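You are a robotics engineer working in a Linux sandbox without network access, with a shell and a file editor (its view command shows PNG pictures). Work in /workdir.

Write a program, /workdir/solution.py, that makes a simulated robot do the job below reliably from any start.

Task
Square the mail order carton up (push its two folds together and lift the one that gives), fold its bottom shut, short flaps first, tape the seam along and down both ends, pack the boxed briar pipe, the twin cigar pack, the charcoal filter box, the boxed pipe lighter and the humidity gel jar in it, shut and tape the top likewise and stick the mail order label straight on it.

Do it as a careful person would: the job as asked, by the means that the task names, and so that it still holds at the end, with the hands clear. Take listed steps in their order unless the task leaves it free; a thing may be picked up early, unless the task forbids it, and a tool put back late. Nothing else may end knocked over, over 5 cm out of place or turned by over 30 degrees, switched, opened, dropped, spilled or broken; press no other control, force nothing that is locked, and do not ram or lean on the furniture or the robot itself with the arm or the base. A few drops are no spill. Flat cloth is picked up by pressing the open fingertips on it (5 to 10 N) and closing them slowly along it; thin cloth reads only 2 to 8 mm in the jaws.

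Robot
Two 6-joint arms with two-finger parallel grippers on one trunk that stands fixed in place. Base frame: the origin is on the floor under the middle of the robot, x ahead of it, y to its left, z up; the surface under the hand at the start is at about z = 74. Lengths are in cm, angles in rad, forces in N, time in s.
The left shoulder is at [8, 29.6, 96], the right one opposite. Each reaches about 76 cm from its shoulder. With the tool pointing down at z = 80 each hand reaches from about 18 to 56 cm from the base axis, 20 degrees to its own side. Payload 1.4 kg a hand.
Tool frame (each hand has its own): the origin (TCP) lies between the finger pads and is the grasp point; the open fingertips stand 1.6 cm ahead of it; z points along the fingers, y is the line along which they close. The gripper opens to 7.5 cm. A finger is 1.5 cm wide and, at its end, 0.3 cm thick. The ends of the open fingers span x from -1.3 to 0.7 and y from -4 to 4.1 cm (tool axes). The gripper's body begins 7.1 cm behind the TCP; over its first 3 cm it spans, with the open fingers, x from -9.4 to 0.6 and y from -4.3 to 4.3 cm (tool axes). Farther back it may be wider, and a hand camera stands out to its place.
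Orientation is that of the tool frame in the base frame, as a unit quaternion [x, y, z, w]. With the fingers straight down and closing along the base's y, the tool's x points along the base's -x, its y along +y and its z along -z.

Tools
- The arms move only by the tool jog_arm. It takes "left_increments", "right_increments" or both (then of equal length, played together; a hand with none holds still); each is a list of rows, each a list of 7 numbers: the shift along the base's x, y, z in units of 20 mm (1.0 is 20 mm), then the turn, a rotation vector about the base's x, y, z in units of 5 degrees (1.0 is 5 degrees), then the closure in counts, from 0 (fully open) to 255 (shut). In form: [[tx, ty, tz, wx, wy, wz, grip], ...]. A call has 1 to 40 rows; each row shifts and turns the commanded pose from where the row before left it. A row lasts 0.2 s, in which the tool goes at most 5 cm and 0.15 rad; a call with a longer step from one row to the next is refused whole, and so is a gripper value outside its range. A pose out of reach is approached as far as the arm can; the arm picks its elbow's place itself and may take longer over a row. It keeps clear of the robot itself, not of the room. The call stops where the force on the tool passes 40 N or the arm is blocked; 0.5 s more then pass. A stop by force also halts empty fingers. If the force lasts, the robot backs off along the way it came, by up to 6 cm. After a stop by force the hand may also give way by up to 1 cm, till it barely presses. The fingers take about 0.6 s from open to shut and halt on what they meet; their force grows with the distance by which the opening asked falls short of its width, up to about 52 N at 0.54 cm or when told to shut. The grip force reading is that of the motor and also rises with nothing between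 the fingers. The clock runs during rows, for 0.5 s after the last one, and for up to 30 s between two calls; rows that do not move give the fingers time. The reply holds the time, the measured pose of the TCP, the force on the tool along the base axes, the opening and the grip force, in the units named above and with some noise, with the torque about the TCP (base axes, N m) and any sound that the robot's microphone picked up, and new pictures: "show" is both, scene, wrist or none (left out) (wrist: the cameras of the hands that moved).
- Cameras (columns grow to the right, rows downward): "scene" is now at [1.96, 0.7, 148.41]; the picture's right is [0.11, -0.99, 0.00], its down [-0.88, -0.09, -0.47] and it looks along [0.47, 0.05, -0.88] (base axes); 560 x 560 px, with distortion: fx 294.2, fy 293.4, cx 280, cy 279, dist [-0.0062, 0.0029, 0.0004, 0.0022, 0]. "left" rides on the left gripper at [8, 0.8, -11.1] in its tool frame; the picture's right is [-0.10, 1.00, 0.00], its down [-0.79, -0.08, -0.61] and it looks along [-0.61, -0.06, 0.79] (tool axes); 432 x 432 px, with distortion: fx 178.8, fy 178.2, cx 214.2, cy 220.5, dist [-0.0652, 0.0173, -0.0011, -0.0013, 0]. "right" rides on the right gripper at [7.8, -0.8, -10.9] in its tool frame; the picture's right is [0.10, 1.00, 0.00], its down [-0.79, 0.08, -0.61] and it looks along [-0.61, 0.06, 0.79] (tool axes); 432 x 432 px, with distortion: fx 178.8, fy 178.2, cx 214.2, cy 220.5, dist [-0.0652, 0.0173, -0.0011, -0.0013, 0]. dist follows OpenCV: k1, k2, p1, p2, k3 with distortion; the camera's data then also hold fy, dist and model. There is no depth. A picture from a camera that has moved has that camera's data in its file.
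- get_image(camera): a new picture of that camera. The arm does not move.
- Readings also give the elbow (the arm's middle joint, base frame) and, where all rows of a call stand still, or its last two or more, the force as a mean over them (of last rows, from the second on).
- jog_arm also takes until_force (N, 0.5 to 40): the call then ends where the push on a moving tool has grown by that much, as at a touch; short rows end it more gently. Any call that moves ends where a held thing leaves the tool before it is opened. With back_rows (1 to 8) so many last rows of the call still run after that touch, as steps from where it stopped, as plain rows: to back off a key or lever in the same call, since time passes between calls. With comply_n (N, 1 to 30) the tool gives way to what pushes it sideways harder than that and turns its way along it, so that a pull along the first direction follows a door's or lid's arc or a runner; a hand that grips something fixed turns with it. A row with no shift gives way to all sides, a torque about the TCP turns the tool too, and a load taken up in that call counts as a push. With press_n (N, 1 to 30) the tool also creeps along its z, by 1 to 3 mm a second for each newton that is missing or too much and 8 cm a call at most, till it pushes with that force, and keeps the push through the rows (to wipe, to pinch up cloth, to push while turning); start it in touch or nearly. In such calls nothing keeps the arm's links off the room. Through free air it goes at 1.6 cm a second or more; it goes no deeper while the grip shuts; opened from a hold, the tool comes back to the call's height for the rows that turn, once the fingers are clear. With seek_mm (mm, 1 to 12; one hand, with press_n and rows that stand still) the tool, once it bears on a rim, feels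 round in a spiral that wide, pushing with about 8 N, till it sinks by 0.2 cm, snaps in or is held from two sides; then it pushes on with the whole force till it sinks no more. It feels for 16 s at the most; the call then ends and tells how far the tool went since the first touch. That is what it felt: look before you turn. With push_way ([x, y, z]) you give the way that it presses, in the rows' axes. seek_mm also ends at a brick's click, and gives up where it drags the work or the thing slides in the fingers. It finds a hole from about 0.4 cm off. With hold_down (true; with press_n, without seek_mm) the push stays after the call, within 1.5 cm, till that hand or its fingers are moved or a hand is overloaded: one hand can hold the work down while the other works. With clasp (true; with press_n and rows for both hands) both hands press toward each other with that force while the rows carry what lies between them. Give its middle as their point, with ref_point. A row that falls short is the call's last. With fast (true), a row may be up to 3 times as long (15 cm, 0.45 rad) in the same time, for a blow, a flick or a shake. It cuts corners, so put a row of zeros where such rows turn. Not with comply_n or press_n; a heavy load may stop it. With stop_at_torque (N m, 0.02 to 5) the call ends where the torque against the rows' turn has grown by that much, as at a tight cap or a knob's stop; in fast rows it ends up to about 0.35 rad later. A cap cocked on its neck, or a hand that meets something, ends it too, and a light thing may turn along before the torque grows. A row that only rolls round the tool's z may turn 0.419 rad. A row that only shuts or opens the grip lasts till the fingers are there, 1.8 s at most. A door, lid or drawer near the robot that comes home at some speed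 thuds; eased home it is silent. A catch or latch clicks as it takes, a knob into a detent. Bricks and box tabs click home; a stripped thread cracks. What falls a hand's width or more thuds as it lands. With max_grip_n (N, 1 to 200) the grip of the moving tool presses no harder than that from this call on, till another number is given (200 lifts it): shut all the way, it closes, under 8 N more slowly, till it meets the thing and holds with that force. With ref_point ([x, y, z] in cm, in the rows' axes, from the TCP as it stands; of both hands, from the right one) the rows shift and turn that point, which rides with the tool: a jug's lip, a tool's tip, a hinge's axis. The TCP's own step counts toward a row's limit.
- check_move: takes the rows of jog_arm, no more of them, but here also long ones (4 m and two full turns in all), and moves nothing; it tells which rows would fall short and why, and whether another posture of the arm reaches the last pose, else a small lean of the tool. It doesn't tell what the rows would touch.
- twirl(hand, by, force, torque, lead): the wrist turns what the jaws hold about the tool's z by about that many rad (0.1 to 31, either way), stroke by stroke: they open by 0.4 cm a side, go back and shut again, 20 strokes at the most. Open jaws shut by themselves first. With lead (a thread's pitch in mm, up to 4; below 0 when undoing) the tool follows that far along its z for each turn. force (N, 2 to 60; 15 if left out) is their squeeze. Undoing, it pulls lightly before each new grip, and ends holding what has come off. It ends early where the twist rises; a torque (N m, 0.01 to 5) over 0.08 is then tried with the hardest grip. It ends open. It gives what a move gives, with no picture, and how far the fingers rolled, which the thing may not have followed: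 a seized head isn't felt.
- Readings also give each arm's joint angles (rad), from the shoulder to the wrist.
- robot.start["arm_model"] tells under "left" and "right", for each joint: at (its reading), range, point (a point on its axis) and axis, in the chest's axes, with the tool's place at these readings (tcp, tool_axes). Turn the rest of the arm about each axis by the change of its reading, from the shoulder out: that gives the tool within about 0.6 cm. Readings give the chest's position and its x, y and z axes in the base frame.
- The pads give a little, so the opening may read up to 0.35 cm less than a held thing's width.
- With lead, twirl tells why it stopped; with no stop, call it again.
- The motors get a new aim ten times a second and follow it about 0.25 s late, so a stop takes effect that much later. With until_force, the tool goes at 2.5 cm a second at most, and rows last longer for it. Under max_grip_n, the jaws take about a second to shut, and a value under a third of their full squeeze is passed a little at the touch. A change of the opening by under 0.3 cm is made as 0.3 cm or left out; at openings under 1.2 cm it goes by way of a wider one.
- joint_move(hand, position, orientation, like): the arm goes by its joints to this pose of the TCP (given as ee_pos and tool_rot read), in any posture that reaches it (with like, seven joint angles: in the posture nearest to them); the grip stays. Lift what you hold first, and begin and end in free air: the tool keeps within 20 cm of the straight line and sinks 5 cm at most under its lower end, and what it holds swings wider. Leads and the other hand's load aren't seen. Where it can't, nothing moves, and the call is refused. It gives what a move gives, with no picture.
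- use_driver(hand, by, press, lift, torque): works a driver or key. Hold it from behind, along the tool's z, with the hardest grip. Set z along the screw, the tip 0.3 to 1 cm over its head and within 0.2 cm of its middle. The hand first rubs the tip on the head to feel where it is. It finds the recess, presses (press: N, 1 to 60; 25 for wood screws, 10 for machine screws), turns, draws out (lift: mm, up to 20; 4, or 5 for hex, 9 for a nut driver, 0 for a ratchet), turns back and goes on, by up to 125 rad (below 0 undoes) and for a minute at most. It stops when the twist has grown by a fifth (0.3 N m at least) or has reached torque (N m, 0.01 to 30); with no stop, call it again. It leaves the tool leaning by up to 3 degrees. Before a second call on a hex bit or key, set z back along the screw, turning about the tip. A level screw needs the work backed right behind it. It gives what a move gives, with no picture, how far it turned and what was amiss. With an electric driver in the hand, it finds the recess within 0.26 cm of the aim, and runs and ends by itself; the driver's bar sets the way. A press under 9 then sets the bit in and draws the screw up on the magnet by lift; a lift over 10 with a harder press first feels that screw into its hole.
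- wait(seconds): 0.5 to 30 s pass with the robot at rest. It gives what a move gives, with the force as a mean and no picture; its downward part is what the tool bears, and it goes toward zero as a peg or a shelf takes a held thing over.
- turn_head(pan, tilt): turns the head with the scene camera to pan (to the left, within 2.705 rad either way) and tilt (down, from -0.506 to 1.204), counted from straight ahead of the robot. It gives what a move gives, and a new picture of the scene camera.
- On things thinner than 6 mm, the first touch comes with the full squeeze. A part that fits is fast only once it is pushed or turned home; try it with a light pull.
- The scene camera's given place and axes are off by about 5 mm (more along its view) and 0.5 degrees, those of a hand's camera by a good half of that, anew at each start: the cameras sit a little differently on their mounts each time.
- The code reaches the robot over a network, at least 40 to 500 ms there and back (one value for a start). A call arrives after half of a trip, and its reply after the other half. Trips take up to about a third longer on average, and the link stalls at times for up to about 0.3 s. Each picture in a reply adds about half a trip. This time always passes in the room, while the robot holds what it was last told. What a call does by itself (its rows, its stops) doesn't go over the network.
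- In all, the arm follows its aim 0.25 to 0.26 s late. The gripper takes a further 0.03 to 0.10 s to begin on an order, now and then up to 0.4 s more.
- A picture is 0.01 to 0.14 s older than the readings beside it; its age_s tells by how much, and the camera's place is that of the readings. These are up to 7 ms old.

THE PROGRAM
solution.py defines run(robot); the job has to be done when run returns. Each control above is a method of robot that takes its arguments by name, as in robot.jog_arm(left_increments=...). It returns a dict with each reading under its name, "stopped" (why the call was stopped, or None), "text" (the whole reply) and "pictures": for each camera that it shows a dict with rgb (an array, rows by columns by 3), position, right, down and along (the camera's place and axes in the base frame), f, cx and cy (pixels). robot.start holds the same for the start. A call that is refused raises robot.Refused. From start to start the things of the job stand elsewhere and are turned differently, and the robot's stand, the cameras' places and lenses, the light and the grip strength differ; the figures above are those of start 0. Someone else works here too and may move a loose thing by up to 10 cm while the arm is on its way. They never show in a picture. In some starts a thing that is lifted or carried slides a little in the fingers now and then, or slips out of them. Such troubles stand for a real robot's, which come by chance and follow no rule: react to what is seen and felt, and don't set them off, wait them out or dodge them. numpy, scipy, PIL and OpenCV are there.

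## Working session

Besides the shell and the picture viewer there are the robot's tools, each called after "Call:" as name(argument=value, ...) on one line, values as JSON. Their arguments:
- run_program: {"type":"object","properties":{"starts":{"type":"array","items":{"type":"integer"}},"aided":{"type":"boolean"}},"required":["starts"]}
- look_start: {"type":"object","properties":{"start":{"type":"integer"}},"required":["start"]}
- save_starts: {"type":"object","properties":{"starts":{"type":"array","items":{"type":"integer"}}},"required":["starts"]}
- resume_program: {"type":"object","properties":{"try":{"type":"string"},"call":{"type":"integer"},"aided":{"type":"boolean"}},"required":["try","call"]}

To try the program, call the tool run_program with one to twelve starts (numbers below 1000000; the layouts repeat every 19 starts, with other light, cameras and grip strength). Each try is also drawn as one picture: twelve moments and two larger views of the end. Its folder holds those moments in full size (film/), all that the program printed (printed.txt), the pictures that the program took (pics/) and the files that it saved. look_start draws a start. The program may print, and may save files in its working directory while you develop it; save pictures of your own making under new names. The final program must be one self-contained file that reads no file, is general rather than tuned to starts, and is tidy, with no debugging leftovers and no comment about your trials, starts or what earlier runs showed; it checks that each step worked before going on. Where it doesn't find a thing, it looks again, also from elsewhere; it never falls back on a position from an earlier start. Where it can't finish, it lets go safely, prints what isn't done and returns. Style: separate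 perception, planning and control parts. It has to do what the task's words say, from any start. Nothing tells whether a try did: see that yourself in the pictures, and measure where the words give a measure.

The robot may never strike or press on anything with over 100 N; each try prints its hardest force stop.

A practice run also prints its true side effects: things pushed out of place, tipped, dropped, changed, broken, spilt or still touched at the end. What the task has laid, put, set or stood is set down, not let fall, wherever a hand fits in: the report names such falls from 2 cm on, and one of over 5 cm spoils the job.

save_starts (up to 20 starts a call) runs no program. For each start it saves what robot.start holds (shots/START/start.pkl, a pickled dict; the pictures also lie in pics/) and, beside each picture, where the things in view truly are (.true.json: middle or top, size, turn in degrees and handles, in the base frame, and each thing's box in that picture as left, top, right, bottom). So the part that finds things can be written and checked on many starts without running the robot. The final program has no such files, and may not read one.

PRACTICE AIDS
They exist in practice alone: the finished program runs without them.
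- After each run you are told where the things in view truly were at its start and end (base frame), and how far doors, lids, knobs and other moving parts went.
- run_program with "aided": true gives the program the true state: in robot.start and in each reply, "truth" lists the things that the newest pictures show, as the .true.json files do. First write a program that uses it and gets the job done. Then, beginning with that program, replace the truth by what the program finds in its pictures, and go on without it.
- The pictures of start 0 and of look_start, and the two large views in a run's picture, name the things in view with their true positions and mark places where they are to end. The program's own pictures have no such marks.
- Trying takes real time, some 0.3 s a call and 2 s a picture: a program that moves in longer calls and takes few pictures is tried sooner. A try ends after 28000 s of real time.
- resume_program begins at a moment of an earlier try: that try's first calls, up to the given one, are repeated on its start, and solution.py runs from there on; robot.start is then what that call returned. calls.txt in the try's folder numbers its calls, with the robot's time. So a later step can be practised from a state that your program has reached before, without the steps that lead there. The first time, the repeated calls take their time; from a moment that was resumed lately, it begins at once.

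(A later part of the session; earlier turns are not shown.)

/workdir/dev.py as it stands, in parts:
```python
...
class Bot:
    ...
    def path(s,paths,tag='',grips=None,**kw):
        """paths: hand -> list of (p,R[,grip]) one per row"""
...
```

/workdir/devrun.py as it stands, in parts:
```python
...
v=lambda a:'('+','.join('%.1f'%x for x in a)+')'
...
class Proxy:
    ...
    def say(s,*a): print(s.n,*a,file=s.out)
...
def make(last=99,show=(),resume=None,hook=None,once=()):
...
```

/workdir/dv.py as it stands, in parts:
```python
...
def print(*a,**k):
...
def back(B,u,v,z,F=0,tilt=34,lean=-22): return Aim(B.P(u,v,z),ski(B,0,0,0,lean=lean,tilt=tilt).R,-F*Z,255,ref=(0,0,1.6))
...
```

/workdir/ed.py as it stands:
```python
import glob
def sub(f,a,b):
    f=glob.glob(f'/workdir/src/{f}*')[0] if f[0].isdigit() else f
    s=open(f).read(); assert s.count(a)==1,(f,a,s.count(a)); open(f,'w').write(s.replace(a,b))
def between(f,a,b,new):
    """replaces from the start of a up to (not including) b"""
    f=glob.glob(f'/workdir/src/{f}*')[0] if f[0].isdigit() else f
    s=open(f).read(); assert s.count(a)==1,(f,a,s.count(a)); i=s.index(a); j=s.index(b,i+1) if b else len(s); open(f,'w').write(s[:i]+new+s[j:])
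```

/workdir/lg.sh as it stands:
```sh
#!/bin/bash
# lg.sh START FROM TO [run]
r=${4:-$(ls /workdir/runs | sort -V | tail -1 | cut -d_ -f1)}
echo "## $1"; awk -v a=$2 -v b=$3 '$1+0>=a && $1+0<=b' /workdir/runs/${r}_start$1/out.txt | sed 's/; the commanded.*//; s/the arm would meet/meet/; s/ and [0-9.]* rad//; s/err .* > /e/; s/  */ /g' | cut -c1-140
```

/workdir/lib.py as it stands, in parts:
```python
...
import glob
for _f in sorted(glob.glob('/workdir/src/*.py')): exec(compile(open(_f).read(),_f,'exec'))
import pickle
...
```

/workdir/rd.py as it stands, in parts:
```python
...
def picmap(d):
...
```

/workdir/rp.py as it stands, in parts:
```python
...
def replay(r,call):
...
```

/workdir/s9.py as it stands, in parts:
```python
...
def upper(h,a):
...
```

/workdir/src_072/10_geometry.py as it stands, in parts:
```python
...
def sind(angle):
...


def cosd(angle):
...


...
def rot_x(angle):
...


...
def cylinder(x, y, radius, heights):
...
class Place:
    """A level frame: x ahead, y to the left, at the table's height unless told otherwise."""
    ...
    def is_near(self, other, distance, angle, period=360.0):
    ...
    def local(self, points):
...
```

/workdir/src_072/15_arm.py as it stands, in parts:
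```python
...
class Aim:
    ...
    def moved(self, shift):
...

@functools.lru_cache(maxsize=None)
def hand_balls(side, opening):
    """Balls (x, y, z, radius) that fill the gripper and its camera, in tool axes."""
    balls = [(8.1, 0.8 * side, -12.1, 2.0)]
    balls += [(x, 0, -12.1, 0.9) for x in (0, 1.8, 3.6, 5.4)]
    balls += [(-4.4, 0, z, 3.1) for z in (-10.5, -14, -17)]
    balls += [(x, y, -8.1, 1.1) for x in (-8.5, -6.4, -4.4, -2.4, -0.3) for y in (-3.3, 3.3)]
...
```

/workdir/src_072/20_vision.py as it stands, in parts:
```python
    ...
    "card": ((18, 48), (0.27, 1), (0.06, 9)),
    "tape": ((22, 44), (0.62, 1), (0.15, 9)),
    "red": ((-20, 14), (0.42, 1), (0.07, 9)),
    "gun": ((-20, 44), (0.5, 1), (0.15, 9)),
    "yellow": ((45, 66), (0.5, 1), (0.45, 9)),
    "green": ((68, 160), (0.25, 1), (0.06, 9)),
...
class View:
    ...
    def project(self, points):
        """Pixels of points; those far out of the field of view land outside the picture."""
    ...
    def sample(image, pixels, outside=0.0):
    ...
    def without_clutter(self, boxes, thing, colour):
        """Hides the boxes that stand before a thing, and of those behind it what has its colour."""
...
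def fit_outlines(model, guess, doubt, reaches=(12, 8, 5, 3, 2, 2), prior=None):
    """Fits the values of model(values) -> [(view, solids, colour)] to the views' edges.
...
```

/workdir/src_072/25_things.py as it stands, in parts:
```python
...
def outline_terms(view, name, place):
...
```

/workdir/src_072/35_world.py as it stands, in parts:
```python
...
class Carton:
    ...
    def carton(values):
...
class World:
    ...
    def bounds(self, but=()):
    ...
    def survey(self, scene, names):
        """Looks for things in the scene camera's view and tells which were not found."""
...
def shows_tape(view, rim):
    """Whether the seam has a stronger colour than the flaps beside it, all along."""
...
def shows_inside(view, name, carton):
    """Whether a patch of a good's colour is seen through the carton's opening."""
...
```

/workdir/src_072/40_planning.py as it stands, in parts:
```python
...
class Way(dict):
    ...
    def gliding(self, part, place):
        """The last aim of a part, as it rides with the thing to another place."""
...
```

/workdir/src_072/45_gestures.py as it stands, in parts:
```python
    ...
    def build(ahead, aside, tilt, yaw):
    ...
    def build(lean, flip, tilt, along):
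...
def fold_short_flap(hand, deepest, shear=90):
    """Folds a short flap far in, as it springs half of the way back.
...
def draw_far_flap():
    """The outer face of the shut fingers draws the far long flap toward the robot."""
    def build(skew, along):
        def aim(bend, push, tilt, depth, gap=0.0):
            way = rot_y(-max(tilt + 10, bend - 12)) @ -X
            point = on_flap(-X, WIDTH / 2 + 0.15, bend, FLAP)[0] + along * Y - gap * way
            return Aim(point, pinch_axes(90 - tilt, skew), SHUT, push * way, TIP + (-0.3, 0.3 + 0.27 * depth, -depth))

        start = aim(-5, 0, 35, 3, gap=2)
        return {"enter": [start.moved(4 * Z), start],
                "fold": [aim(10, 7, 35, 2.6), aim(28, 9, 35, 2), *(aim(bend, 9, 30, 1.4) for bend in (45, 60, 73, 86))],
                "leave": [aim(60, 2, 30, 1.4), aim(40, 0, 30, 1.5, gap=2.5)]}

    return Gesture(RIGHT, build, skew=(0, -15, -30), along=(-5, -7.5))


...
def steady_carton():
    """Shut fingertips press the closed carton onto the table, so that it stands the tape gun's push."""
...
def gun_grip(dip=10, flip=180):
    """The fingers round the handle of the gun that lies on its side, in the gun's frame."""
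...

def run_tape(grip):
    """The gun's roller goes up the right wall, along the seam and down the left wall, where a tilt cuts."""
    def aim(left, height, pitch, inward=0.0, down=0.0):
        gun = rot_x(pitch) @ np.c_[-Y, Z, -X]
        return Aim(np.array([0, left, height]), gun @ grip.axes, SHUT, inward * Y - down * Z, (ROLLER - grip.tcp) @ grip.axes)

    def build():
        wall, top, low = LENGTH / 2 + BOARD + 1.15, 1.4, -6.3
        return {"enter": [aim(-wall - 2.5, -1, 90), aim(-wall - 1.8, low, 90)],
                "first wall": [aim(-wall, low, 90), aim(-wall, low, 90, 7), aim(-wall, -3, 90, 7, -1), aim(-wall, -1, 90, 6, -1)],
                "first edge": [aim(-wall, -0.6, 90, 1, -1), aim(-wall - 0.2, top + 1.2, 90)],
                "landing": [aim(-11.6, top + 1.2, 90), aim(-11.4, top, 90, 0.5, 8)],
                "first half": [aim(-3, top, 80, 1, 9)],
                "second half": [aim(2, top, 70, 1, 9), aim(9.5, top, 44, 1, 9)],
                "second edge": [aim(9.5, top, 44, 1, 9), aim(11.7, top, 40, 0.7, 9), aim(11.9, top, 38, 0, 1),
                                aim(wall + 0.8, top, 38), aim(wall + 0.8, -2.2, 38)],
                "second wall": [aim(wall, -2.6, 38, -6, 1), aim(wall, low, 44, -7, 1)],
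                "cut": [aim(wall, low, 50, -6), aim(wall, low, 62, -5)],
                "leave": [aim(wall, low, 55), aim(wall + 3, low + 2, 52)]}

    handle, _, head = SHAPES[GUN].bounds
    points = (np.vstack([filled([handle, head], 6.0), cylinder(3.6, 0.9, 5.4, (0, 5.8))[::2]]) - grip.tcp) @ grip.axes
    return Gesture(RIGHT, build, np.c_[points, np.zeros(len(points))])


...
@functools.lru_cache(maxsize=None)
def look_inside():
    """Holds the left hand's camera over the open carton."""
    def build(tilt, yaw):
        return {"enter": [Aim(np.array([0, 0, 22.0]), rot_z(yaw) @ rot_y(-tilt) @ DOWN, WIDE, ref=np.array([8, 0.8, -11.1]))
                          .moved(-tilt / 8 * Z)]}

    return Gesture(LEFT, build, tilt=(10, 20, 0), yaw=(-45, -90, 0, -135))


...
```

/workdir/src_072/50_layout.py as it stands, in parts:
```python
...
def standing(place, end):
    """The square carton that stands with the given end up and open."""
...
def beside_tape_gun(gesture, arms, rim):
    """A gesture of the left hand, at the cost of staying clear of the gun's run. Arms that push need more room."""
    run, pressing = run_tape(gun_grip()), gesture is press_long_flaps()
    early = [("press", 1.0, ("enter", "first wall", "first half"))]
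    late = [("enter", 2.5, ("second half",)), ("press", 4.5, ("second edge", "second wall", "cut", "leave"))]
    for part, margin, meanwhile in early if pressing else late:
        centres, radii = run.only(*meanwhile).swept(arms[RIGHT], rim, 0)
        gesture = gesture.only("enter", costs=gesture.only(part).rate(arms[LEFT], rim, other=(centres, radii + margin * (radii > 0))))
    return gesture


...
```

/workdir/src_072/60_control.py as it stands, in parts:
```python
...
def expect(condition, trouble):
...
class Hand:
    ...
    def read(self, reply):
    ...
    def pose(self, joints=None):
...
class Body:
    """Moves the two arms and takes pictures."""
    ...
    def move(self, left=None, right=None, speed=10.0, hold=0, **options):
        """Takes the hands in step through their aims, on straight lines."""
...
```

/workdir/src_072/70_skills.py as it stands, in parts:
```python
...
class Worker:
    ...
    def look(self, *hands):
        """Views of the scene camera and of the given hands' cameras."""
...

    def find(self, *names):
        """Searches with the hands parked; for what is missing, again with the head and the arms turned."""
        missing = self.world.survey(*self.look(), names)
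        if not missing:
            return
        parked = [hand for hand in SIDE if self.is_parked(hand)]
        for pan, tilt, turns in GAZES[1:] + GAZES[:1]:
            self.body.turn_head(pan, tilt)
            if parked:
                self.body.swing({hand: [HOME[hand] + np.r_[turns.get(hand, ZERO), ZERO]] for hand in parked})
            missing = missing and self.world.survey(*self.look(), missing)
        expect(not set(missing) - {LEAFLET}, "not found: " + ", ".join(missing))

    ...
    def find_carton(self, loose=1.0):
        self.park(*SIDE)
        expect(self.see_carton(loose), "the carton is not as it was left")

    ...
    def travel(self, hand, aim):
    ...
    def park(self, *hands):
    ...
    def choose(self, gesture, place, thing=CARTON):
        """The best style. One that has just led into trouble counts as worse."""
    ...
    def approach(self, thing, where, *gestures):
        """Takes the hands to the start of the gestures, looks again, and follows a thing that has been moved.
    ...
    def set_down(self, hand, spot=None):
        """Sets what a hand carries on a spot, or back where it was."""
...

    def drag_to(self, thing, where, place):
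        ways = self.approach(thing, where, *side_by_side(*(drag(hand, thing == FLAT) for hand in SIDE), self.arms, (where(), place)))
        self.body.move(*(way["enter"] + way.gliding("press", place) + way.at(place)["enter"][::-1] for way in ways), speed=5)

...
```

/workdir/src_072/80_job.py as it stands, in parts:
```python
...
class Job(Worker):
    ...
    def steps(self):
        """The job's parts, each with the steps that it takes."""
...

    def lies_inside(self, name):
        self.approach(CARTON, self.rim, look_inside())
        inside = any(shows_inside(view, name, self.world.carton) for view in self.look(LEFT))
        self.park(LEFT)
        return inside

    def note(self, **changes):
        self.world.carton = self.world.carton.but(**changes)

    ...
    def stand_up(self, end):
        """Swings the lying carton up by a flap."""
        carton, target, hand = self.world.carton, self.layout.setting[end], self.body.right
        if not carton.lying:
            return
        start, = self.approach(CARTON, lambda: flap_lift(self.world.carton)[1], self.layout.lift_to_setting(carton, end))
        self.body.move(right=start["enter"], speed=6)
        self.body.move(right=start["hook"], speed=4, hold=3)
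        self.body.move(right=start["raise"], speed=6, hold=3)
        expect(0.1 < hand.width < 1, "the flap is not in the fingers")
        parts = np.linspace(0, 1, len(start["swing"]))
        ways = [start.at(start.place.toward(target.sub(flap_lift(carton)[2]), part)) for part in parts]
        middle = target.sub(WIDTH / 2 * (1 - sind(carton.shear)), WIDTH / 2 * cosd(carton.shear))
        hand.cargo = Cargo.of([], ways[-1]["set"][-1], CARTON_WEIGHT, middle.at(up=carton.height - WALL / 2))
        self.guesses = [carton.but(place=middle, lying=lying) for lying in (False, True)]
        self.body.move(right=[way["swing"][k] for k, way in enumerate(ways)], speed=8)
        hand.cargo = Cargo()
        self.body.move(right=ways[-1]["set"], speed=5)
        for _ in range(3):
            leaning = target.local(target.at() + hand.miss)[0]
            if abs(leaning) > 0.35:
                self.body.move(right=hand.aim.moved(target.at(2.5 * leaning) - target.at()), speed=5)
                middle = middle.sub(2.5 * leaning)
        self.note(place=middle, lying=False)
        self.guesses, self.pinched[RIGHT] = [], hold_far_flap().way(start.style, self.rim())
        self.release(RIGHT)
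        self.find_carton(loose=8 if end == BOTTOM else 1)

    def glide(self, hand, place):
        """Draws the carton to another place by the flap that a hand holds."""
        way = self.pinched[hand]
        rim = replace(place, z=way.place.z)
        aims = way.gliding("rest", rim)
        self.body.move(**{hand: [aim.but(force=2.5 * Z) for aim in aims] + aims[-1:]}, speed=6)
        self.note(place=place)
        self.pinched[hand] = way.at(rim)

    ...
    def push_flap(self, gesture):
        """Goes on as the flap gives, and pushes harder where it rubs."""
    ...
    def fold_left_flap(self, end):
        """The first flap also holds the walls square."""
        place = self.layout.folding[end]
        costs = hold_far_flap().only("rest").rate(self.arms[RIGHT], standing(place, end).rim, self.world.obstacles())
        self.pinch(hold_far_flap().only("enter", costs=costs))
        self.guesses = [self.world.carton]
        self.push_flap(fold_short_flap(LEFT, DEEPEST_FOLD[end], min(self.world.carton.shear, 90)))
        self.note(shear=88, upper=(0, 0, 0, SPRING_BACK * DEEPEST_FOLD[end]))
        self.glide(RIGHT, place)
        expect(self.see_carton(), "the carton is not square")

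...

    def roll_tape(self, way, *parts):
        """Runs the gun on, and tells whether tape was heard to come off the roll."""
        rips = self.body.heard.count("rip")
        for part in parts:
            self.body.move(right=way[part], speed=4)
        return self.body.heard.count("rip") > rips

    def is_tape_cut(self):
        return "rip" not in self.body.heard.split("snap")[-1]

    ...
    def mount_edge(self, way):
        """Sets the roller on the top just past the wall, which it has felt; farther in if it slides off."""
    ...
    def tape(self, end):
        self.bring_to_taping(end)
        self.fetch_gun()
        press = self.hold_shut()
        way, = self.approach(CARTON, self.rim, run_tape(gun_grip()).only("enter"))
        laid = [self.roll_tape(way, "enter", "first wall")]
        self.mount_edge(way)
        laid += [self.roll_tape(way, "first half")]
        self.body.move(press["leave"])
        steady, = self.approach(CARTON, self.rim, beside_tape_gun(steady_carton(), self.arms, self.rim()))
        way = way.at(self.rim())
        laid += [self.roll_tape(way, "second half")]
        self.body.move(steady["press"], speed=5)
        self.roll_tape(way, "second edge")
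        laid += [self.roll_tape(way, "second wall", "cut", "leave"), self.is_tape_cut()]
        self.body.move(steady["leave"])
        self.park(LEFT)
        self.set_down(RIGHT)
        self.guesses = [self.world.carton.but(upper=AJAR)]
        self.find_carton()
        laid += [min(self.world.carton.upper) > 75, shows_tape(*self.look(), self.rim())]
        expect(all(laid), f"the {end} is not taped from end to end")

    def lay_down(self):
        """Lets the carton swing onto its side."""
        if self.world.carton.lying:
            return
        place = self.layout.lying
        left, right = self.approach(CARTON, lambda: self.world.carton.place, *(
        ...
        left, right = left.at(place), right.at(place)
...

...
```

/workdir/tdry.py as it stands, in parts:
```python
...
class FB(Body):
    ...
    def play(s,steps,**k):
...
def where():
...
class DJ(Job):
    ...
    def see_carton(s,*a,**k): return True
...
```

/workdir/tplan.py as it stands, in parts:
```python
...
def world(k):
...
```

View /workdir/v/a.png

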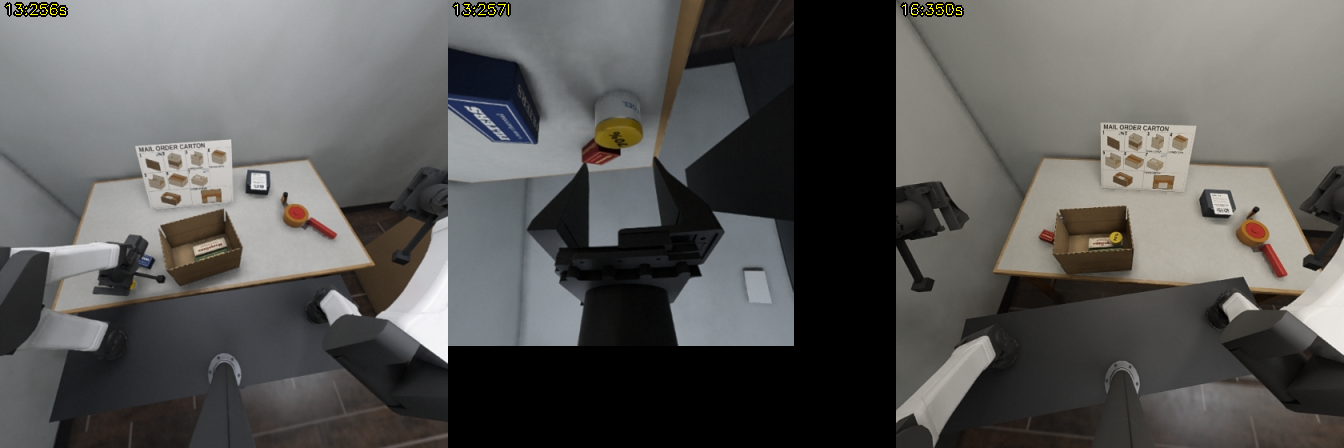

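```bash
cd /workdir && sed -n '/^class Carton/,/^class World/p' src/35_world.py | grep -v '^$'; sed -n '/def follow_carton/,/^def shows_tape/p' src/35_world.py | grep -v '^$'; sed -n '/^class Place/,/^class Aim/p' src/10_geometry.py | grep -E "def |return"; cat tconf.py tsurv.py
```

```text
class Carton:
    """The opened carton. It stands or lies; `upper` are the flaps that point up or to the robot."""
    place: Place
    lying: bool = False
    shear: float = 90.0
    upper: tuple = (0, 0, 0, 0)
    lower: tuple = (0, 0, 0, 0)
    @property
    def height(self):
        return WALL + (FLAP if self.lower[1] < 45 else BOARD / 2)
    @property
    def rim(self):
        """The frame at the height of the upper hinges, in the middle of the carton once it is square."""
        return self.place.sub(WIDTH / 2 * (sind(self.shear) - 1), -WIDTH / 2 * cosd(self.shear), up=self.height)
    @property
    def solids(self):
        if self.lying:
            return self.place.put(lying_solids(self.shear, self.upper, self.lower))
        return self.place.sub(up=self.height - WALL / 2).put(tube_solids(self.shear, self.upper, self.lower))
    def but(self, **changes):
        return replace(self, **changes)
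def fit_carton(views, guess, loose):
    """Fits place and bends to the outline; `loose` is how far (degrees) the shear may be off."""
    def carton(values):
        sway = values[8] * np.array([1, 0, -1, 0])
        return guess.but(place=Place(*values[:3]), shear=values[3], upper=tuple(values[4:8]),
                         lower=tuple(guess.lower + sway))
    bends = [0.5 if bend > 87 else 6 for bend in guess.upper]
    fit = fit_outlines(lambda values: [(view, carton(values).solids, "card") for view in views],
                       [*guess.place, guess.shear, *guess.upper, 0], [2, 2, 6, loose, *bends, 3], (14, 10, 7, 5, 3, 2, 2))
    return fit.support, carton(fit.values)
def overlay_carton(view, guess, loose, table):
    """Shifts, turns and shears the guess until its silhouette covers the most card."""
    room = view.silhouette(table.put([np.vstack([TABLE_TOP, TABLE_TOP + 25 * Z])]))
    evidence = cv2.pyrDown((2 * view.mask("card") * room - 1) * (1 - view.hidden))
    middle = guess.place.at(up=guess.height / 2)
    pixel = view.project(middle)
    reach = int(7 * view.focal[0] / norm(middle - view.position))
    trials = []
    for turned, shear in itertools.product(range(-30, 31, 6), np.arange(-(loose // 5), loose // 5 + 1) * 10):
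        trial = guess.but(place=guess.place.sub(yaw=turned), shear=max(guess.shear + shear, 3))
        scores = cv2.matchTemplate(np.pad(evidence, reach), cv2.pyrDown(view.silhouette(trial.solids)), cv2.TM_CCORR)
        _, score, _, spot = cv2.minMaxLoc(scores)
        x, y, _ = view.on_level(pixel + 2 * (np.array(spot) - reach), middle[2])[0]
        trials.append((score, trial.but(place=Place(x, y, trial.place.yaw))))
    return max(trials, key=lambda trial: trial[0])[1]
class World:
    def follow_carton(self, views, loose=1.0, guesses=()):
        """Refines the carton's place and shape, also from other guesses, and tells whether it was found."""
        def unobstructed(view):
            clutter = view.silhouette(self.bounds(), 1) * (1 - view.silhouette(self.carton.solids, 2))
            other = copy.copy(view)
            other.hidden = np.maximum(view.hidden, clutter * cv2.dilate(view.mask("card"), np.ones((3, 3))))
            return other
        views, guesses = [unobstructed(view) for view in views], (self.carton, *guesses)
        fits = [fit_carton(views, guess, loose) for guess in guesses]
        if len(fits) > 1 or fits[0][0] < 0.75:
            fits += [fit_carton(views, overlay_carton(views[0], guess, loose, self.table), loose) for guess in guesses]
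        support, carton = max(fits, key=lambda fit: fit[0])
        if support > 0.45:
            self.carton = carton
        return support > 0.45
def shows_tape(view, rim):
    def __iter__(self):
        return iter((self.x, self.y, self.yaw))
    def at(self, ahead=0.0, left=0.0, up=0.0):
        return rot_z(self.yaw) @ (ahead, left, up) + (self.x, self.y, self.z)
    def sub(self, ahead=0.0, left=0.0, yaw=0.0, up=0.0):
        return Place(x, y, self.yaw + yaw, z)
    def toward(self, other, part):
        return Place(x, y, self.yaw + part * wrap(other.yaw - self.yaw), z)
    def is_near(self, other, distance, angle, period=360.0):
        return norm(self.at() - other.at()) < distance and abs(wrap(self.yaw - other.yaw, period)) < angle
    def local(self, points):
        return (points - self.at()) @ rot_z(self.yaw)
    def put(self, solids):
        return [solid @ rotation + origin for solid in solids]
def gaps(points, boxes):
    return least
def filled(boxes, step=2.0):
    def fill(box):
        return box[0] + corners(*(np.linspace(0, 1, int(size / step) + 2) for size in norm(edges))) @ edges
    return np.vstack([fill(box) for box in boxes])
from rp import *
from multiprocessing import Pool
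def one(r):
  o=[]; last=None
  for s in states(r):
    if s[1]!='confirm': continue
    job,views,a,T=replay(r,s[0]); w=job.world; n=a[0]
    if last==(n,w.places[n].z): continue
    last=n,w.places[n].z
    t=T.get({**NAMES,GUN:'red tape gun',FEEDER:'label'}.get(n)); ok=w.confirm(views,n); p=w.places[n]
    e=np.round([p.x-t['centre'][0],p.y-t['centre'][1]],1) if t else np.zeros(2)
    if not ok or norm(e)>.55 or n==CIGARS or p.z>74: o.append(f'{s[0]}{n[:3]}{int(ok)}{e}')
  return re.sub(' +',' ',r+' '+' '.join(o))
with Pool(2) as P: print('\n'.join(P.map(one,sys.argv[1:])))
"""first survey on all saved scenes"""
from tfind import *
from multiprocessing import Pool
def one(k):
    d=D[k]; L=pickle.load(open(f'runs/05{5+(k>9)}_start{k}/log.pkl','rb'))[2]
    V=View(d['pic']); campose(V,scene(d['T']),[.5,.5,.7,.5,.5,.5]); V=V.without([PLATE],3)
    for h in SIDE: c,r=Arm(h).balls(jq(L,h),7.5); V=V.without_balls(c,r+1.5)
    w=World(); m=w.survey(V,SHAPES); P=truthplaces(d['T'])
    return f'{k} {m} '+' '.join(f'{n[:3]}{e:.1f}' for n in w.places if n in P and n!=LEAFLET for e in [norm(w.places[n].at()-P[n].at())] if e>.35)
with Pool(2) as P: print(' | '.join(P.map(one,list(D))))
```

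```bash
cd /workdir && export OMP_NUM_THREADS=1 && cat > e.py <<'E'
from ed import *
sub('20','''    "tape": ((22, 44), (0.62, 1), (0.15, 9)),\n''','')
sub('20','''"yellow": ((45, 66), (0.5, 1), (0.45, 9))''','''"yellow": ((45, 66), (0.55, 1), (0.25, 9))''')
sub('35','''    def but(self, **changes):
        return replace(self, **changes)
''','''    def but(self, **changes):
        return replace(self, **changes)

    def under(self, place):
        """The carton that stands with its rim's frame over a place."""
        return self.but(place=place.sub(WIDTH / 2 * (1 - sind(self.shear)), WIDTH / 2 * cosd(self.shear)), lying=False)
''')
between('45','''    def aim(left, height, pitch, inward=0.0, down=0.0):''','''    handle, _, head =''','''    def build(aside):
        def aim(left, height, pitch, inward=0.0, down=0.0):
            gun = rot_x(pitch) @ np.c_[-Y, Z, -X]
            return Aim(np.array([aside, left, height]), gun @ grip.axes, SHUT, inward * Y - down * Z, (ROLLER - grip.tcp) @ grip.axes)

        wall, top, low = LENGTH / 2 + BOARD + 1.15, 1.4, -6.3
        snug = wall - 0.7
        return {"enter": [aim(-wall - 2.5, -1, 90), aim(-wall - 1.8, low, 90)],
                "first wall": [aim(-wall, low, 90), aim(-wall, low, 90, 7), aim(-wall, -3, 90, 7, -1), aim(-wall, -1, 90, 6, -1)],
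                "first edge": [aim(-wall, -0.6, 90, 1, -1), aim(-wall - 0.2, top + 1.2, 90)],
                "landing": [aim(-11.6, top + 1.2, 90), aim(-11.4, top, 90, 0.5, 8)],
                "first half": [aim(-3, top, 80, 1, 9)],
                "second half": [aim(2, top, 70, 1, 9), aim(9.5, top, 44, 1, 9)],
                "second edge": [aim(9.5, top, 44, 1, 9), aim(11.7, top, 40, 0.7, 9), aim(11.9, top, 38, 0, 1),
                                aim(wall + 0.8, top, 38), aim(wall + 0.8, -2.2, 38), aim(snug, -2.2, 38)],
                "second wall": [aim(snug, -2.2, 38, -6), aim(snug, -3, 38, -7, 1), aim(snug, low, 44, -7, 1)],
                "cut": [aim(snug, low, 50, -6), aim(wall, low, 62, -5)],
                "leave": [aim(wall, low, 55), aim(wall + 3, low + 2, 52)]}

''')
sub('45','''np.c_[points, np.zeros(len(points))])''','''np.c_[points, np.zeros(len(points))], aside=(0.2, 1.0, -0.6))''')
sub('45','''def run_tape(grip):
    """The gun's roller goes up the right wall, along the seam and down the left wall, where a tilt cuts."""
''','''@functools.lru_cache(maxsize=None)
def run_tape():
    """The gun's roller goes up the right wall, along the seam and down the left wall, where a tilt cuts."""
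    grip = gun_grip()

''')
sub('45','skew=(0, -15, -30), along=(-5, -7.5))','skew=(0, -15, -30), along=(-2.5, -5, -7.5))')
sub('45','''def look_inside():
    """Holds the left hand's camera over the open carton."""''','''def look_down():
    """Holds the left hand's camera over a place at the height of the carton's rim."""''')
import re,glob
for f in glob.glob('src/*.py'):
    s=open(f).read(); open(f,'w').write(s.replace('run_tape(gun_grip())','run_tape()'))
between('80','''    def lies_inside(''','''    def note(''','''    def lies_inside(self, name):
        return any(shows_inside(view, name, self.world.carton) for view in self.look_from_above(self.rim()))

''')
sub('70','''    def find(self, *names):
        """Searches with the hands parked; for what is missing, again with the head and the arms turned."""''','''    def look_from_above(self, place):
        self.travel(LEFT, look_down().way(self.choose(look_down(), place), place)["enter"][0])
        views = self.look(LEFT)
        self.park(LEFT)
        return views

    def find(self, *names):
        """Searches with the hands parked; for what is missing, again with head and arms turned, and behind the carton."""''')
sub('70','''        expect(not set(missing) - {LEAFLET}''','''        for left in (10, -6):
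            if missing and self.world.carton and LEFT in parked:
                behind = replace(self.rim(), yaw=0).sub(15, left)
                missing = self.world.survey(self.look_from_above(behind)[1], missing)
        expect(not set(missing) - {LEAFLET}''')
between('70','''        self.body.move(*(way["enter"] + way.gliding''','''    def rim(''','''        self.body.move(*(way["enter"] + way.gliding("press", place) for way in ways), speed=5)
        self.body.move(*([hand.aim.moved(-hand.miss * (1, 1, 0)), hand.aim] + way.at(place)["enter"][::-1]
                         for hand, way in zip(self.body.hands.values(), ways)), speed=5)

''')
sub('70','''    def drag_to(self, thing, where, place):
''','''    def drag_to(self, thing, where, place):
        """The hands go on by as much as friction has held them back."""
''')
sub('80','''        middle = target.sub(WIDTH / 2 * (1 - sind(carton.shear)), WIDTH / 2 * cosd(carton.shear))
''','''        middle = carton.under(target).place
''')
sub('80','''        self.note(place=place)
        self.pinched[hand] = way.at(rim)''','''        self.world.carton, self.pinched[hand] = self.world.carton.under(place), way.at(rim)''')
sub('80','''        self.guesses = [self.world.carton]
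        self.push_flap(fold_short_flap(LEFT''','''        if not self.rim().is_near(standing(self.layout.setting[end], end).rim, 4, 12):
            self.glide(RIGHT, self.layout.setting[end])
        self.guesses = [self.world.carton]
        self.push_flap(fold_short_flap(LEFT''')
between('80','''    def roll_tape(''','''    def is_tape_cut''','''    def roll_tape(self, way, *parts):
        """Runs the gun on. Tape has to be heard coming off the roll."""
        rips = self.body.heard.count("rip")
        for part in parts:
            self.body.move(right=way[part], speed=4)
        expect(self.body.heard.count("rip") > rips, "the tape does not stick")

''')
between('80','''        laid = [self.roll_tape(way, "enter"''','''    def lay_down(''','''        self.roll_tape(way, "enter", "first wall")
        self.body.heard = self.body.heard[self.body.heard.rindex("rip"):]
        self.mount_edge(way)
        self.roll_tape(way, "first half")
        self.body.move(press["leave"])
        steady, = self.approach(CARTON, self.rim, beside_tape_gun(steady_carton(), self.arms, self.rim()))
        way = way.at(self.rim())
        self.roll_tape(way, "second half")
        self.body.move(steady["press"], speed=5)
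        self.body.move(right=way["second edge"], speed=4)
        rips = self.body.heard.count("rip")
        self.body.move(right=way["second wall"] + way["cut"] + way["leave"], speed=4)
        in_one_piece = self.body.heard.split("snap")[0].count("rip") > rips and self.is_tape_cut()
        self.body.move(steady["leave"])
        self.park(LEFT)
        self.set_down(RIGHT)
        self.find_carton()
        expect(in_one_piece and min(self.world.carton.upper) > 75 and shows_tape(*self.look(), self.rim()),
               f"the {end} is not taped from end to end")

''')
E
python3 e.py; grep -n "guesses" src/*.py | cut -c1-170
```

```text
src/25_things.py:137:    guesses = []
src/25_things.py:144:        guesses.append((scores.max(), *points.reshape(-1, 3)[scores.argmax(), :2], yaw))
src/25_things.py:145:    fit = fit_outlines(lambda values: [(view, Place(*values).put([TABLE_TOP]), "white")], max(guesses)[1:], (3, 3, 3))
src/35_world.py:124:    def follow_carton(self, views, loose=1.0, guesses=()):
src/35_world.py:125:        """Refines the carton's place and shape, also from other guesses, and tells whether it was found."""
src/35_world.py:132:        views, guesses = [unobstructed(view) for view in views], (self.carton, *guesses)
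src/35_world.py:133:        fits = [fit_carton(views, guess, loose) for guess in guesses]
src/35_world.py:135:            fits += [fit_carton(views, overlay_carton(views[0], guess, loose, self.table), loose) for guess in guesses]
src/70_skills.py:21:        self.carried, self.pinched, self.guesses = {}, {}, []
src/70_skills.py:84:        guesses, self.guesses = self.guesses, []
src/70_skills.py:85:        return any(self.world.follow_carton([view.without(held, 4) for view in self.look(*hands)], loose, guesses)
src/80_job.py:113:        self.guesses = [self.world.carton.but(shear=OPENED_SHEAR)]
src/80_job.py:117:        self.guesses = [self.world.carton.but(shear=20)]
src/80_job.py:156:        self.guesses = [carton.but(place=middle, lying=lying) for lying in (False, True)]
src/80_job.py:166:        self.guesses, self.pinched[RIGHT] = [], hold_far_flap().way(start.style, self.rim())
src/80_job.py:207:        self.guesses = [self.world.carton]
src/80_job.py:255:        self.guesses = [self.world.carton]
src/80_job.py:339:        self.guesses, self.world.carton = [self.world.carton], Carton(place, lying=True, lower=CLOSED)
```

```bash
cd /workdir && export OMP_NUM_THREADS=1 && cat > e.py <<'E'
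from ed import *
sub('70','''        self.park(*SIDE)
        expect(self.see_carton(loose)''','''        """Parks the hands and looks. Flaps that were shut may have sprung open."""
        self.park(*SIDE)
        self.guesses += [self.world.carton.but(upper=AJAR)] * int(self.world.carton.upper[0] > 60)
        expect(self.see_carton(loose)''')
E
python3 e.py; python3 tconf.py 072_13 072_16 072_5 072_17 | cut -c1-200; python3 tsurv.py;  python3 tdry.py '[17,10]' 1.2 | cut -d' ' -f1,2,11-
cat > solution.py <<'E'
import sys; sys.path.insert(0,'/workdir')
import devrun,lib
from devrun import *
def hook(job,P):
    take=Body.take; play=Body.play
    def t(b,rep):
        r=take(b,rep)
        if rep.get('heard'): P.say('AT',v(job.rim().local(b.right.pose().point)),rep['heard'])
        return r
    def p(b,steps,**k):
        lib.ROWS_PER_CALL=1 if 'tape' in where() and '/' not in where() and RIGHT in steps[0] else 40
        return play(b,steps,**k)
    Body.take=t; Body.play=p
run=devrun.make(last=12,resume=('072_start8',12),hook=hook,once=(12,))
E
```

```text
072_13 22cig1[-0.1 -0.3] 218cig1[-0.1 -0.1] 257gel0[ 0. -0.1]
072_16 54cig1[ 0.1 -0.3] 280cig1[ 0.5 -0. ] 337fil1[ 0.6 -0. ]
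072_5 54cig0[10. 0.1] 75pip1[ 0.6 -0.1] 276cig1[0.5 0.1] 353lig1[ 0.6 -0.2]
072_17 91cig1[ 0.1 -0.2] 122pip1[0.5 0.2] 284tap1[-0.7 -0.5] 350cig1[ 0.2 -0. ] 388gel1[ 0.7 -0.4]
0 []  | 1 []  | 2 [] gel0.5 | 3 []  | 4 []  | 5 ['tape gun'] lab0.4 | 6 []  | 7 [] gel0.5 | 8 []  | 9 []  | 10 []  | 11 [] cig0.4 | 12 []  | 13 []  | 14 []  | 15 ['tape gun']  | 16 []  | 17 ['tape gun', 'label feeder']  | 18 [] tap0.8multiprocessing.pool.RemoteTraceback: 
"""
Traceback (most recent call last):
  File "/workdir/tdry.py", line 56, in one
    elif not(quick and 6<=i<=10): [f() for f in F]
                                   ~^^
  File "/workdir/tdry.py", line 39, in tape
    def tape(s,end): s.end=end; Job.tape(s,end)
                                ~~~~~~~~^^^^^^^
  File "/workdir/src/80_job.py", line 311, in tape
    self.body.heard = self.body.heard[self.body.heard.rindex("rip"):]
                                      ~~~~~~~~~~~~~~~~~~~~~~^^^^^^^
ValueError: substring not found
"""

The above exception was the direct cause of the following exception:

Traceback (most recent call last):
  File "/workdir/tdry.py", line 59, in <module>
    with Pool(2) as P: P.map(one,eval(sys.argv[1]),1)
                       ~~~~~^^^^^^^^^^^^^^^^^^^^^^^^^
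ValueError: substring not found
```

Call:
resume_program(try="072_start8", call=461, aided=true)

```text
start 8: the program ran to its end; ended at 1206 s after 124 calls; force stops 0; side effects: none; picture: runs/073_start8/film.png
truly, at the start (base frame, cm): boxed briar pipe middle [67.5, 20.6, 75.9], turned 70.0 degrees; mail order carton inside top [37.9, 0.8, 82.8], turned -102.0 degrees; twin cigar pack middle [57.3, 33.3, 75.3], turned -64.0 degrees; charcoal filter box middle [67.0, -2.5, 75.7], turned -136.0 degrees; boxed pipe lighter middle [43.1, 29.0, 75.4], turned -3.0 degrees; humidity gel jar middle [42.1, 19.1, 75.9], turned 162.0 degrees; mail order label middle [60.5, -36.8, 81.5], turned -101.0 degrees; mail order carton back bottom flap middle [29.5, -14.8, 75.2], turned to 0.0 degrees (shut 90.0, open 0.0); mail order carton left bottom flap middle [34.3, 5.6, 74.9], turned to 0.0 degrees (shut 90.0, open 0.0); mail order carton front bottom flap middle [33.1, 1.8, 74.2], turned to 0.0 degrees (shut 90.0, open 0.0); mail order carton back wall middle [38.7, -16.8, 75.2], turned to 178.0 degrees (shut 90.0, open 0.0); mail order carton left wall middle [43.1, 3.8, 74.9], turned to 2.0 degrees (shut 90.0, open 0.0); mail order carton back top flap middle [47.9, -18.7, 75.2], turned to 0.0 degrees (shut 90.0, open 0.0); mail order carton left top flap middle [51.9, 1.9, 74.9], turned to 0.0 degrees (shut 90.0, open 0.0); mail order carton front top flap middle [51.5, -2.1, 74.2], turned to 0.0 degrees (shut 90.0, open 0.0)
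truly, at the end (base frame, cm): boxed briar pipe middle [49.4, -15.3, 76.6], turned 149.0 degrees; mail order carton inside top [48.4, -10.7, 74.8], turned -31.0 degrees; twin cigar pack middle [52.9, -10.1, 76.0], turned 150.0 degrees; boxed pipe lighter middle [47.9, -14.1, 79.8], turned -31.0 degrees; humidity gel jar middle [57.0, -12.7, 79.3], turned -163.0 degrees; mail order label middle [60.5, -36.8, 81.5], turned -101.0 degrees
truly, parts that move: mail order carton back bottom flap turns from 90 (shut) to 0 (open) degrees: 0 at the start, -6.2 to 90.3 on the way, 90 at the end; mail order carton left bottom flap turns from 90 (shut) to 0 (open) degrees: 0 at the start, 0 to 138.6 on the way, 89.7 at the end; mail order carton front bottom flap turns from 90 (shut) to 0 (open) degrees: 0 at the start, 0 to 90.3 on the way, 90 at the end; mail order carton back wall turns from 90 (shut) to 0 (open) degrees: 178 at the start, 68.7 to 178 on the way, 90.9 at the end; mail order carton left wall turns from 90 (shut) to 0 (open) degrees: 2 at the start, 2 to 111.3 on the way, 89.1 at the end; mail order carton back top flap turns from 90 (shut) to 0 (open) degrees: 0 at the start, -2.4 to 90.3 on the way, 90.2 at the end; mail order carton left top flap turns from 90 (shut) to 0 (open) degrees: 0 at the start, -1.4 to 111.4 on the way, 89.9 at the end; mail order carton front top flap turns from 90 (shut) to 0 (open) degrees: 0 at the start, -4 to 90.2 on the way, 90.2 at the end
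```

```bash
cd /workdir && grep -E "AT|END|PRINT" runs/073_start8/out.txt | cut -c1-100; tail -52 runs/073_start8/out.txt | grep -v AT | cut -d' ' -f1,3- | tr '\n' ' ' | tr -s ' '
```

```text
492 AT (0.4,-14.4,-6.8) rip
496 AT (0.3,-13.7,-5.9) rip
498 AT (0.3,-13.7,-4.1) snap, rip
499 AT (0.6,-13.6,-3.4) rip
503 AT (0.4,-11.0,1.5) rip, rip
504 AT (0.4,-10.6,1.4) rip
508 AT (0.3,-7.6,1.4) rip
510 AT (0.3,-6.1,1.4) rip
513 AT (0.3,-3.5,1.4) rip
518 AT (0.2,-1.5,1.3) rip
521 AT (0.4,0.4,1.3) rip
524 AT (0.6,2.3,1.3) rip
527 AT (0.7,5.0,1.2) rip
529 AT (0.5,6.6,1.2) rip
532 AT (0.5,8.8,1.2) rip
537 AT (0.5,10.6,1.2) rip
555 AT (0.1,13.3,-2.3) rip
557 AT (-0.4,13.3,-4.3) rip
558 AT (-0.5,13.2,-5.1) snap, rip
560 AT (-0.4,13.2,-6.4) rip
563 AT (0.5,13.2,-5.9) snap
585 END ok
536 537 R(2.4,-1.1,3.4) rip 538 R(1.9,-0.9,3.3) 539 R(1.3,-0.5,3.4) 540 R(1.0,-0.5,3.4) 541 R(1.1,-0.5,3.4) 542 R(1.1,-0.5,3.6) 543 R(-0.0,0.0,3.0) 544 R(-0.8,0.1,2.6) 545 R(-1.3,0.5,2.8) 546 R(-1.9,0.9,2.9) 547 R(-1.8,1.2,2.4) 548 R(-1.8,1.0,1.6) 549 R(-1.8,0.9,0.7) 550 R(-1.8,0.9,0.1) 551 R(-1.9,1.0,-0.6) 552 R(-1.0,0.9,-0.4) 553 R(-0.4,0.4,-0.3) 554 555 rip 556 R(3.1,-2.2,0.8) 557 R(2.9,-2.4,-0.0) rip 558 R(2.9,-2.5,-0.8) snap, rip 559 R(2.9,-2.5,-1.4) 560 R(2.9,-2.4,-2.1) rip 561 R(2.9,-2.5,-2.6) 562 R(3.1,-2.3,-2.4) 563 R(3.4,-1.7,-1.6) snap 564 R(3.6,-0.9,-0.9) 565 R(3.9,-0.2,-0.1) 566 R(3.7,-0.5,-0.5) 567 R(1.9,-0.8,-2.6) 568 R(1.7,-1.2,-2.2) 569 R(1.1,-0.7,-1.7) 570 R(0.6,-0.3,-1.1) 571 R(0.2,-0.3,-0.7) 572 R(-0.4,0.4,-0.3) 573 L(0.2,0.0,0.9) 577 R(-0.1,-0.1,0.1) 578 R(-0.5,0.2,-0.8) 579 R(-0.3,0.1,-0.4) 580 581 R(-1.0,1.4,-0.4)w6.44 582 R(-0.2,0.1,-0.4) 584 SEE 1 (48.4,-10.7,58.7) s91 [89 90 89 90] err ? > ? 585 ok 
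```

```bash
cd /workdir && export OMP_NUM_THREADS=1 && sed -i 's/self.body.heard.rindex("rip")/self.body.heard.rfind("rip")/' src/80_job.py && cat > t.py <<'E'
from rp import *
job,views,a,T=replay('072_13',257); V=views[1]; p=job.world.places[JAR]
px=V.project(p.put([cylinder(0,0,2.,(3.9,))])[0]); print(V.sample(V.hsv,px)[::3].round(2).tolist(),V.sample(V.hidden,px))
px=V.project(p.put(SHAPES[JAR].solids)[0]); print(V.sample(V.hidden,px).mean())
V2=V.without_clutter(job.world.bounds((JAR,))+job.world.boards,p.put(SHAPES[JAR].bounds),'yellow'); print(V2.sample(V2.hidden,px).mean())
f=fit_outlines(lambda v:outline_terms(V2,JAR,Place(*v)),[*p],(2,2,15),(13,9,6,4,3,2,2)); print(f)
E
python3 t.py; sed -n '/def without_clutter/,/def visible/p' src/20_vision.py; ./mk.sh "last=3,show=(3,),once=(3,),resume=('072_start10',3)"; python3 tdry.py '[17,10]' 1.2 | cut -d' ' -f1,2,11-
```

```text
[[44.029998779296875, 0.7300000190734863, 0.8700000047683716], [43.72999954223633, 0.6800000071525574, 0.6800000071525574], [43.09000015258789, 0.6000000238418579, 0.6000000238418579], [44.81999969482422, 0.7200000286102295, 0.6899999976158142], [45.38999938964844, 0.8399999737739563, 0.7300000190734863], [45.27000045776367, 0.8399999737739563, 0.7799999713897705], [44.56999969482422, 0.7699999809265137, 0.699999988079071], [45.150001525878906, 0.800000011920929, 0.8600000143051147]] [0.25 0.52 0.   0.   0.   0.   0.   0.   0.   0.   0.   0.   0.   0.   0.   0.   0.   0.   0.   0.   0.   0.   0.   0.  ]
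0.07356771
0.07356771
Fit(values=array([25.88, 32.34, -4.94]), support=np.float64(0.09090909090909091), spread=array([ 0.22,  0.29, 15.  ]))
    def without_clutter(self, boxes, thing, colour):
        """Hides the boxes that stand before a thing, and of those behind it what has its colour."""
        rays = np.linspace(self.position, np.vstack(thing), 70)[:-2]
        other = self.without([box for box in boxes if gaps(rays, [box]).min() < 1 and box[:, 2].max() > TABLE_Z + 2])
        alike = self.silhouette(boxes) * self.mask(colour) * (1 - self.silhouette(thing, 2))
        other.hidden = np.maximum(other.hidden, cv2.dilate(alike, np.ones((5, 5))))
        return other

    def without_balls(self, centres, radii):
        rays = centres - self.position
        front = (rays @ self.axes[:, 2] > 1) & (norm(rays) > 1.3 * radii)
        ring = cylinder(0, 0, 1, (0,))[::2]
        return self.without([self.position + ray + radius * ring @ frame(ray, self.axes[:, 0]).T
                             for ray, radius in zip(rays[front], radii[front])], 2)

    def visible(self, pixels):
10 44s fL gL cL lR lL pR pL cL push_flap187l=1.5 tR pack351l=2.2 pack351l=2.1 draw_near82l=6.0 rake draw_near82l=2.8 rake draw_near82l=2.3 rake draw_near82l=1.8 rake pack351l=3.9 peel_labe373r=1.2 [25, 30, 0] tR
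17 69s lL gL fL cL pR pL roll_tape282:obs0.3 slide(42,-8,100) peel_labe373r=1.7 [12, 38, 180]
```

Call:
resume_program(try="072_start10", call=171, aided=true)

```text
start 10: the program ran to its end; ended at 460 s after 38 calls; force stops 0; side effects: wc carton back bottom is still touched; wc carton left bottom is still touched; picture: runs/074_start10/film.png
truly, at the start (base frame, cm): mail order carton middle [40.7, -4.7, 74.2], turned -95.0 degrees; boxed briar pipe middle [62.9, -18.9, 75.9], turned -102.0 degrees; mail order carton inside top [36.2, -4.3, 82.8], turned -95.0 degrees; twin cigar pack middle [66.2, 7.6, 75.3], turned 164.0 degrees; charcoal filter box middle [57.0, 22.9, 75.7], turned 102.0 degrees; boxed pipe lighter middle [67.3, -3.5, 75.4], turned -131.0 degrees; humidity gel jar middle [65.0, 21.0, 75.9], turned -21.0 degrees; mail order label middle [63.2, -53.0, 81.5], turned -111.0 degrees; mail order carton back bottom flap middle [29.8, -20.8, 75.2], turned to 0.0 degrees (shut 90.0, open 0.0); mail order carton back wall middle [39.2, -21.6, 75.2], turned to 178.0 degrees (shut 90.0, open 0.0); mail order carton front bottom flap middle [31.3, -3.9, 74.2], turned to 0.0 degrees (shut 90.0, open 0.0); mail order carton left bottom flap middle [32.1, 0.1, 74.9], turned to 0.0 degrees (shut 90.0, open 0.0); mail order carton back top flap middle [48.5, -22.5, 75.2], turned to 0.0 degrees (shut 90.0, open 0.0); mail order carton left wall middle [41.0, -0.7, 74.9], turned to 2.0 degrees (shut 90.0, open 0.0); mail order carton front top flap middle [50.0, -5.5, 74.2], turned to 0.0 degrees (shut 90.0, open 0.0); mail order carton left top flap middle [50.0, -1.5, 74.9], turned to 0.0 degrees (shut 90.0, open 0.0)
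truly, at the end (base frame, cm): mail order carton middle [31.9, -5.9, 88.7], turned -90.0 degrees; boxed briar pipe middle [67.4, 26.2, 75.9], turned 0.0 degrees; mail order carton inside top [40.4, -6.1, 93.4], turned -90.0 degrees; twin cigar pack middle [59.0, 33.8, 75.3], turned -180.0 degrees; charcoal filter box middle [47.5, 36.3, 75.7], turned 90.0 degrees; boxed pipe lighter middle [63.9, 6.9, 75.4], turned 149.0 degrees; humidity gel jar middle [66.9, 16.7, 75.9], turned -6.0 degrees; mail order label middle [63.2, -53.0, 81.5], turned -111.0 degrees; mail order carton back bottom flap middle [48.5, -10.5, 98.4], turned to -0.1 degrees (shut 90.0, open 0.0); mail order carton left bottom flap middle [39.9, 3.4, 98.3], turned to 12.3 degrees (shut 90.0, open 0.0); mail order carton right bottom flap middle [39.9, -21.1, 97.3], turned to -1.3 degrees (shut 90.0, open 0.0); mail order carton left wall middle [40.4, 4.7, 89.5], turned to 76.0 degrees (shut 90.0, open 0.0); mail order carton back wall middle [48.7, -10.1, 89.0], turned to 104.0 degrees (shut 90.0, open 0.0); mail order carton right wall middle [40.3, -20.6, 88.3], turned to 76.0 degrees (shut 90.0, open 0.0); mail order carton front bottom flap middle [31.5, -6.3, 98.1], turned to -1.5 degrees (shut 90.0, open 0.0); mail order carton left top flap middle [40.7, 5.2, 80.5], turned to -1.4 degrees (shut 90.0, open 0.0)
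truly, parts that move: mail order carton back bottom flap turns from 90 (shut) to 0 (open) degrees: 0 at the start, -5.1 to 7.4 on the way, -0.1 at the end; mail order carton back wall turns from 90 (shut) to 0 (open) degrees: 178 at the start, 69.8 to 178 on the way, 104 at the end; mail order carton front bottom flap turns from 90 (shut) to 0 (open) degrees: 0 at the start, -1.9 to 0 on the way, -1.5 at the end; mail order carton left bottom flap turns from 90 (shut) to 0 (open) degrees: 0 at the start, 0 to 13.9 on the way, 12.3 at the end; mail order carton back top flap turns from 90 (shut) to 0 (open) degrees: 0 at the start, 0 to 1.9 on the way, 0.9 at the end; mail order carton left wall turns from 90 (shut) to 0 (open) degrees: 2 at the start, 2 to 110.2 on the way, 76 at the end; mail order carton front top flap turns from 90 (shut) to 0 (open) degrees: 0 at the start, 0 to 1.8 on the way, 1.8 at the end; mail order carton left top flap turns from 90 (shut) to 0 (open) degrees: 0 at the start, -1.5 to 0.7 on the way, -1.4 at the end
```

```bash
cd /workdir && ./lg.sh 10 171 215 074; python3 m.py 150,150,410,410 1.3 4 074_10:176-182,186,189,192-196
```

```text
## 10
171 ===== 3 fold the bottom shut
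171 plan stand_up147 r 0.9 40 -25
172 stand_up147/go100 R(0.1,0.1,-0.1)w7.48 W45 
173 SEE 1 (43.2,2.6,-5.6) s44L [ 1 0 -2 0] e(0.1,-0.2,-0.1)0.4
174 stand_up148 R(0.0,0.0,-0.1) 
175 stand_up149 R(0.1,-0.0,0.0)w2.08 fb-4 stopped in row 5 (right hand): the held thing left the tool
176 stand_up149 L(-0.1,0.1,0.2) 
177 stand_up150 R(-0.2,0.3,-0.4)w0.27 
178 stand_up157 R(1.1,0.3,0.6) W64 
179 stand_up159 R(1.3,-0.0,1.0) W58 fb2 
180 stand_up163 R(0.7,0.2,0.7) W62 fb7 
181 stand_up163 R(-0.6,0.0,0.7) 
182 stand_up163 R(0.2,0.1,0.7) 
183 stand_up167/release214 R(0.2,0.1,0.7)w3.97 W58 fb1 
184 stand_up167/release215 R(1.6,0.5,0.1) 
186 SEE 1 (48.6,-4.0,-4.1) s58 [0 3 2 0] e(0.2,0.0,0.1)0.2
186 plan fold_left_204 r 1.4 20 -63
188 SEE 1 (48.6,-4.0,-4.2) s58 [0 0 2 0] e(0.2,-0.0,0.1)0.3
189 fold_left_204/pinch206 R(0.2,-0.0,-0.3) 
190 fold_left_204/pinch207 R(0.0,-0.0,0.0)w0.27 fb-2 
191 glide175 R(0.5,0.0,1.3) W47 fb4 
191 plan push_flap187 l 1.4 8 0
193 SEE 0 (43.3,-5.5,0.0) s58 [0 0 2 0] e(-2.4,-1.5,-0.6)4.3
196 SEE 0 (43.3,-5.5,0.0) s58 [0 0 2 0] e(-2.4,-1.5,-0.6)4.3
197 push_flap188 L(0.1,0.3,0.0) 
198 push_flap191 L(1.1,0.3,0.5) R(-0.3,0.2,1.4) W71 lb12 
199 push_flap191 L(0.5,0.8,-0.3) R(-0.5,-0.1,0.9) W86 
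200 push_flap191 L(0.2,2.0,-0.9) R(-0.8,-0.4,0.8) W91 
201 push_flap191 W94 
202 push_flap191 L(2.4,3.7,-0.1)w0.30 R(-1.9,-0.7,0.5) W98 fb0 
203 push_flap191 L(2.3,3.6,-0.1) 
204 push_flap191 
205 push_flap191 L(2.9,4.4,2.3) R(-2.6,-0.9,0.8) W92 
206 push_flap191 
207 push_flap191 
208 push_flap197 L(2.6,3.7,-3.7)w0.27 R(-1.5,-0.5,1.5) W76 
208 END TROUBLE a flap did not fold
209 
(1014, 1352, 3)
```

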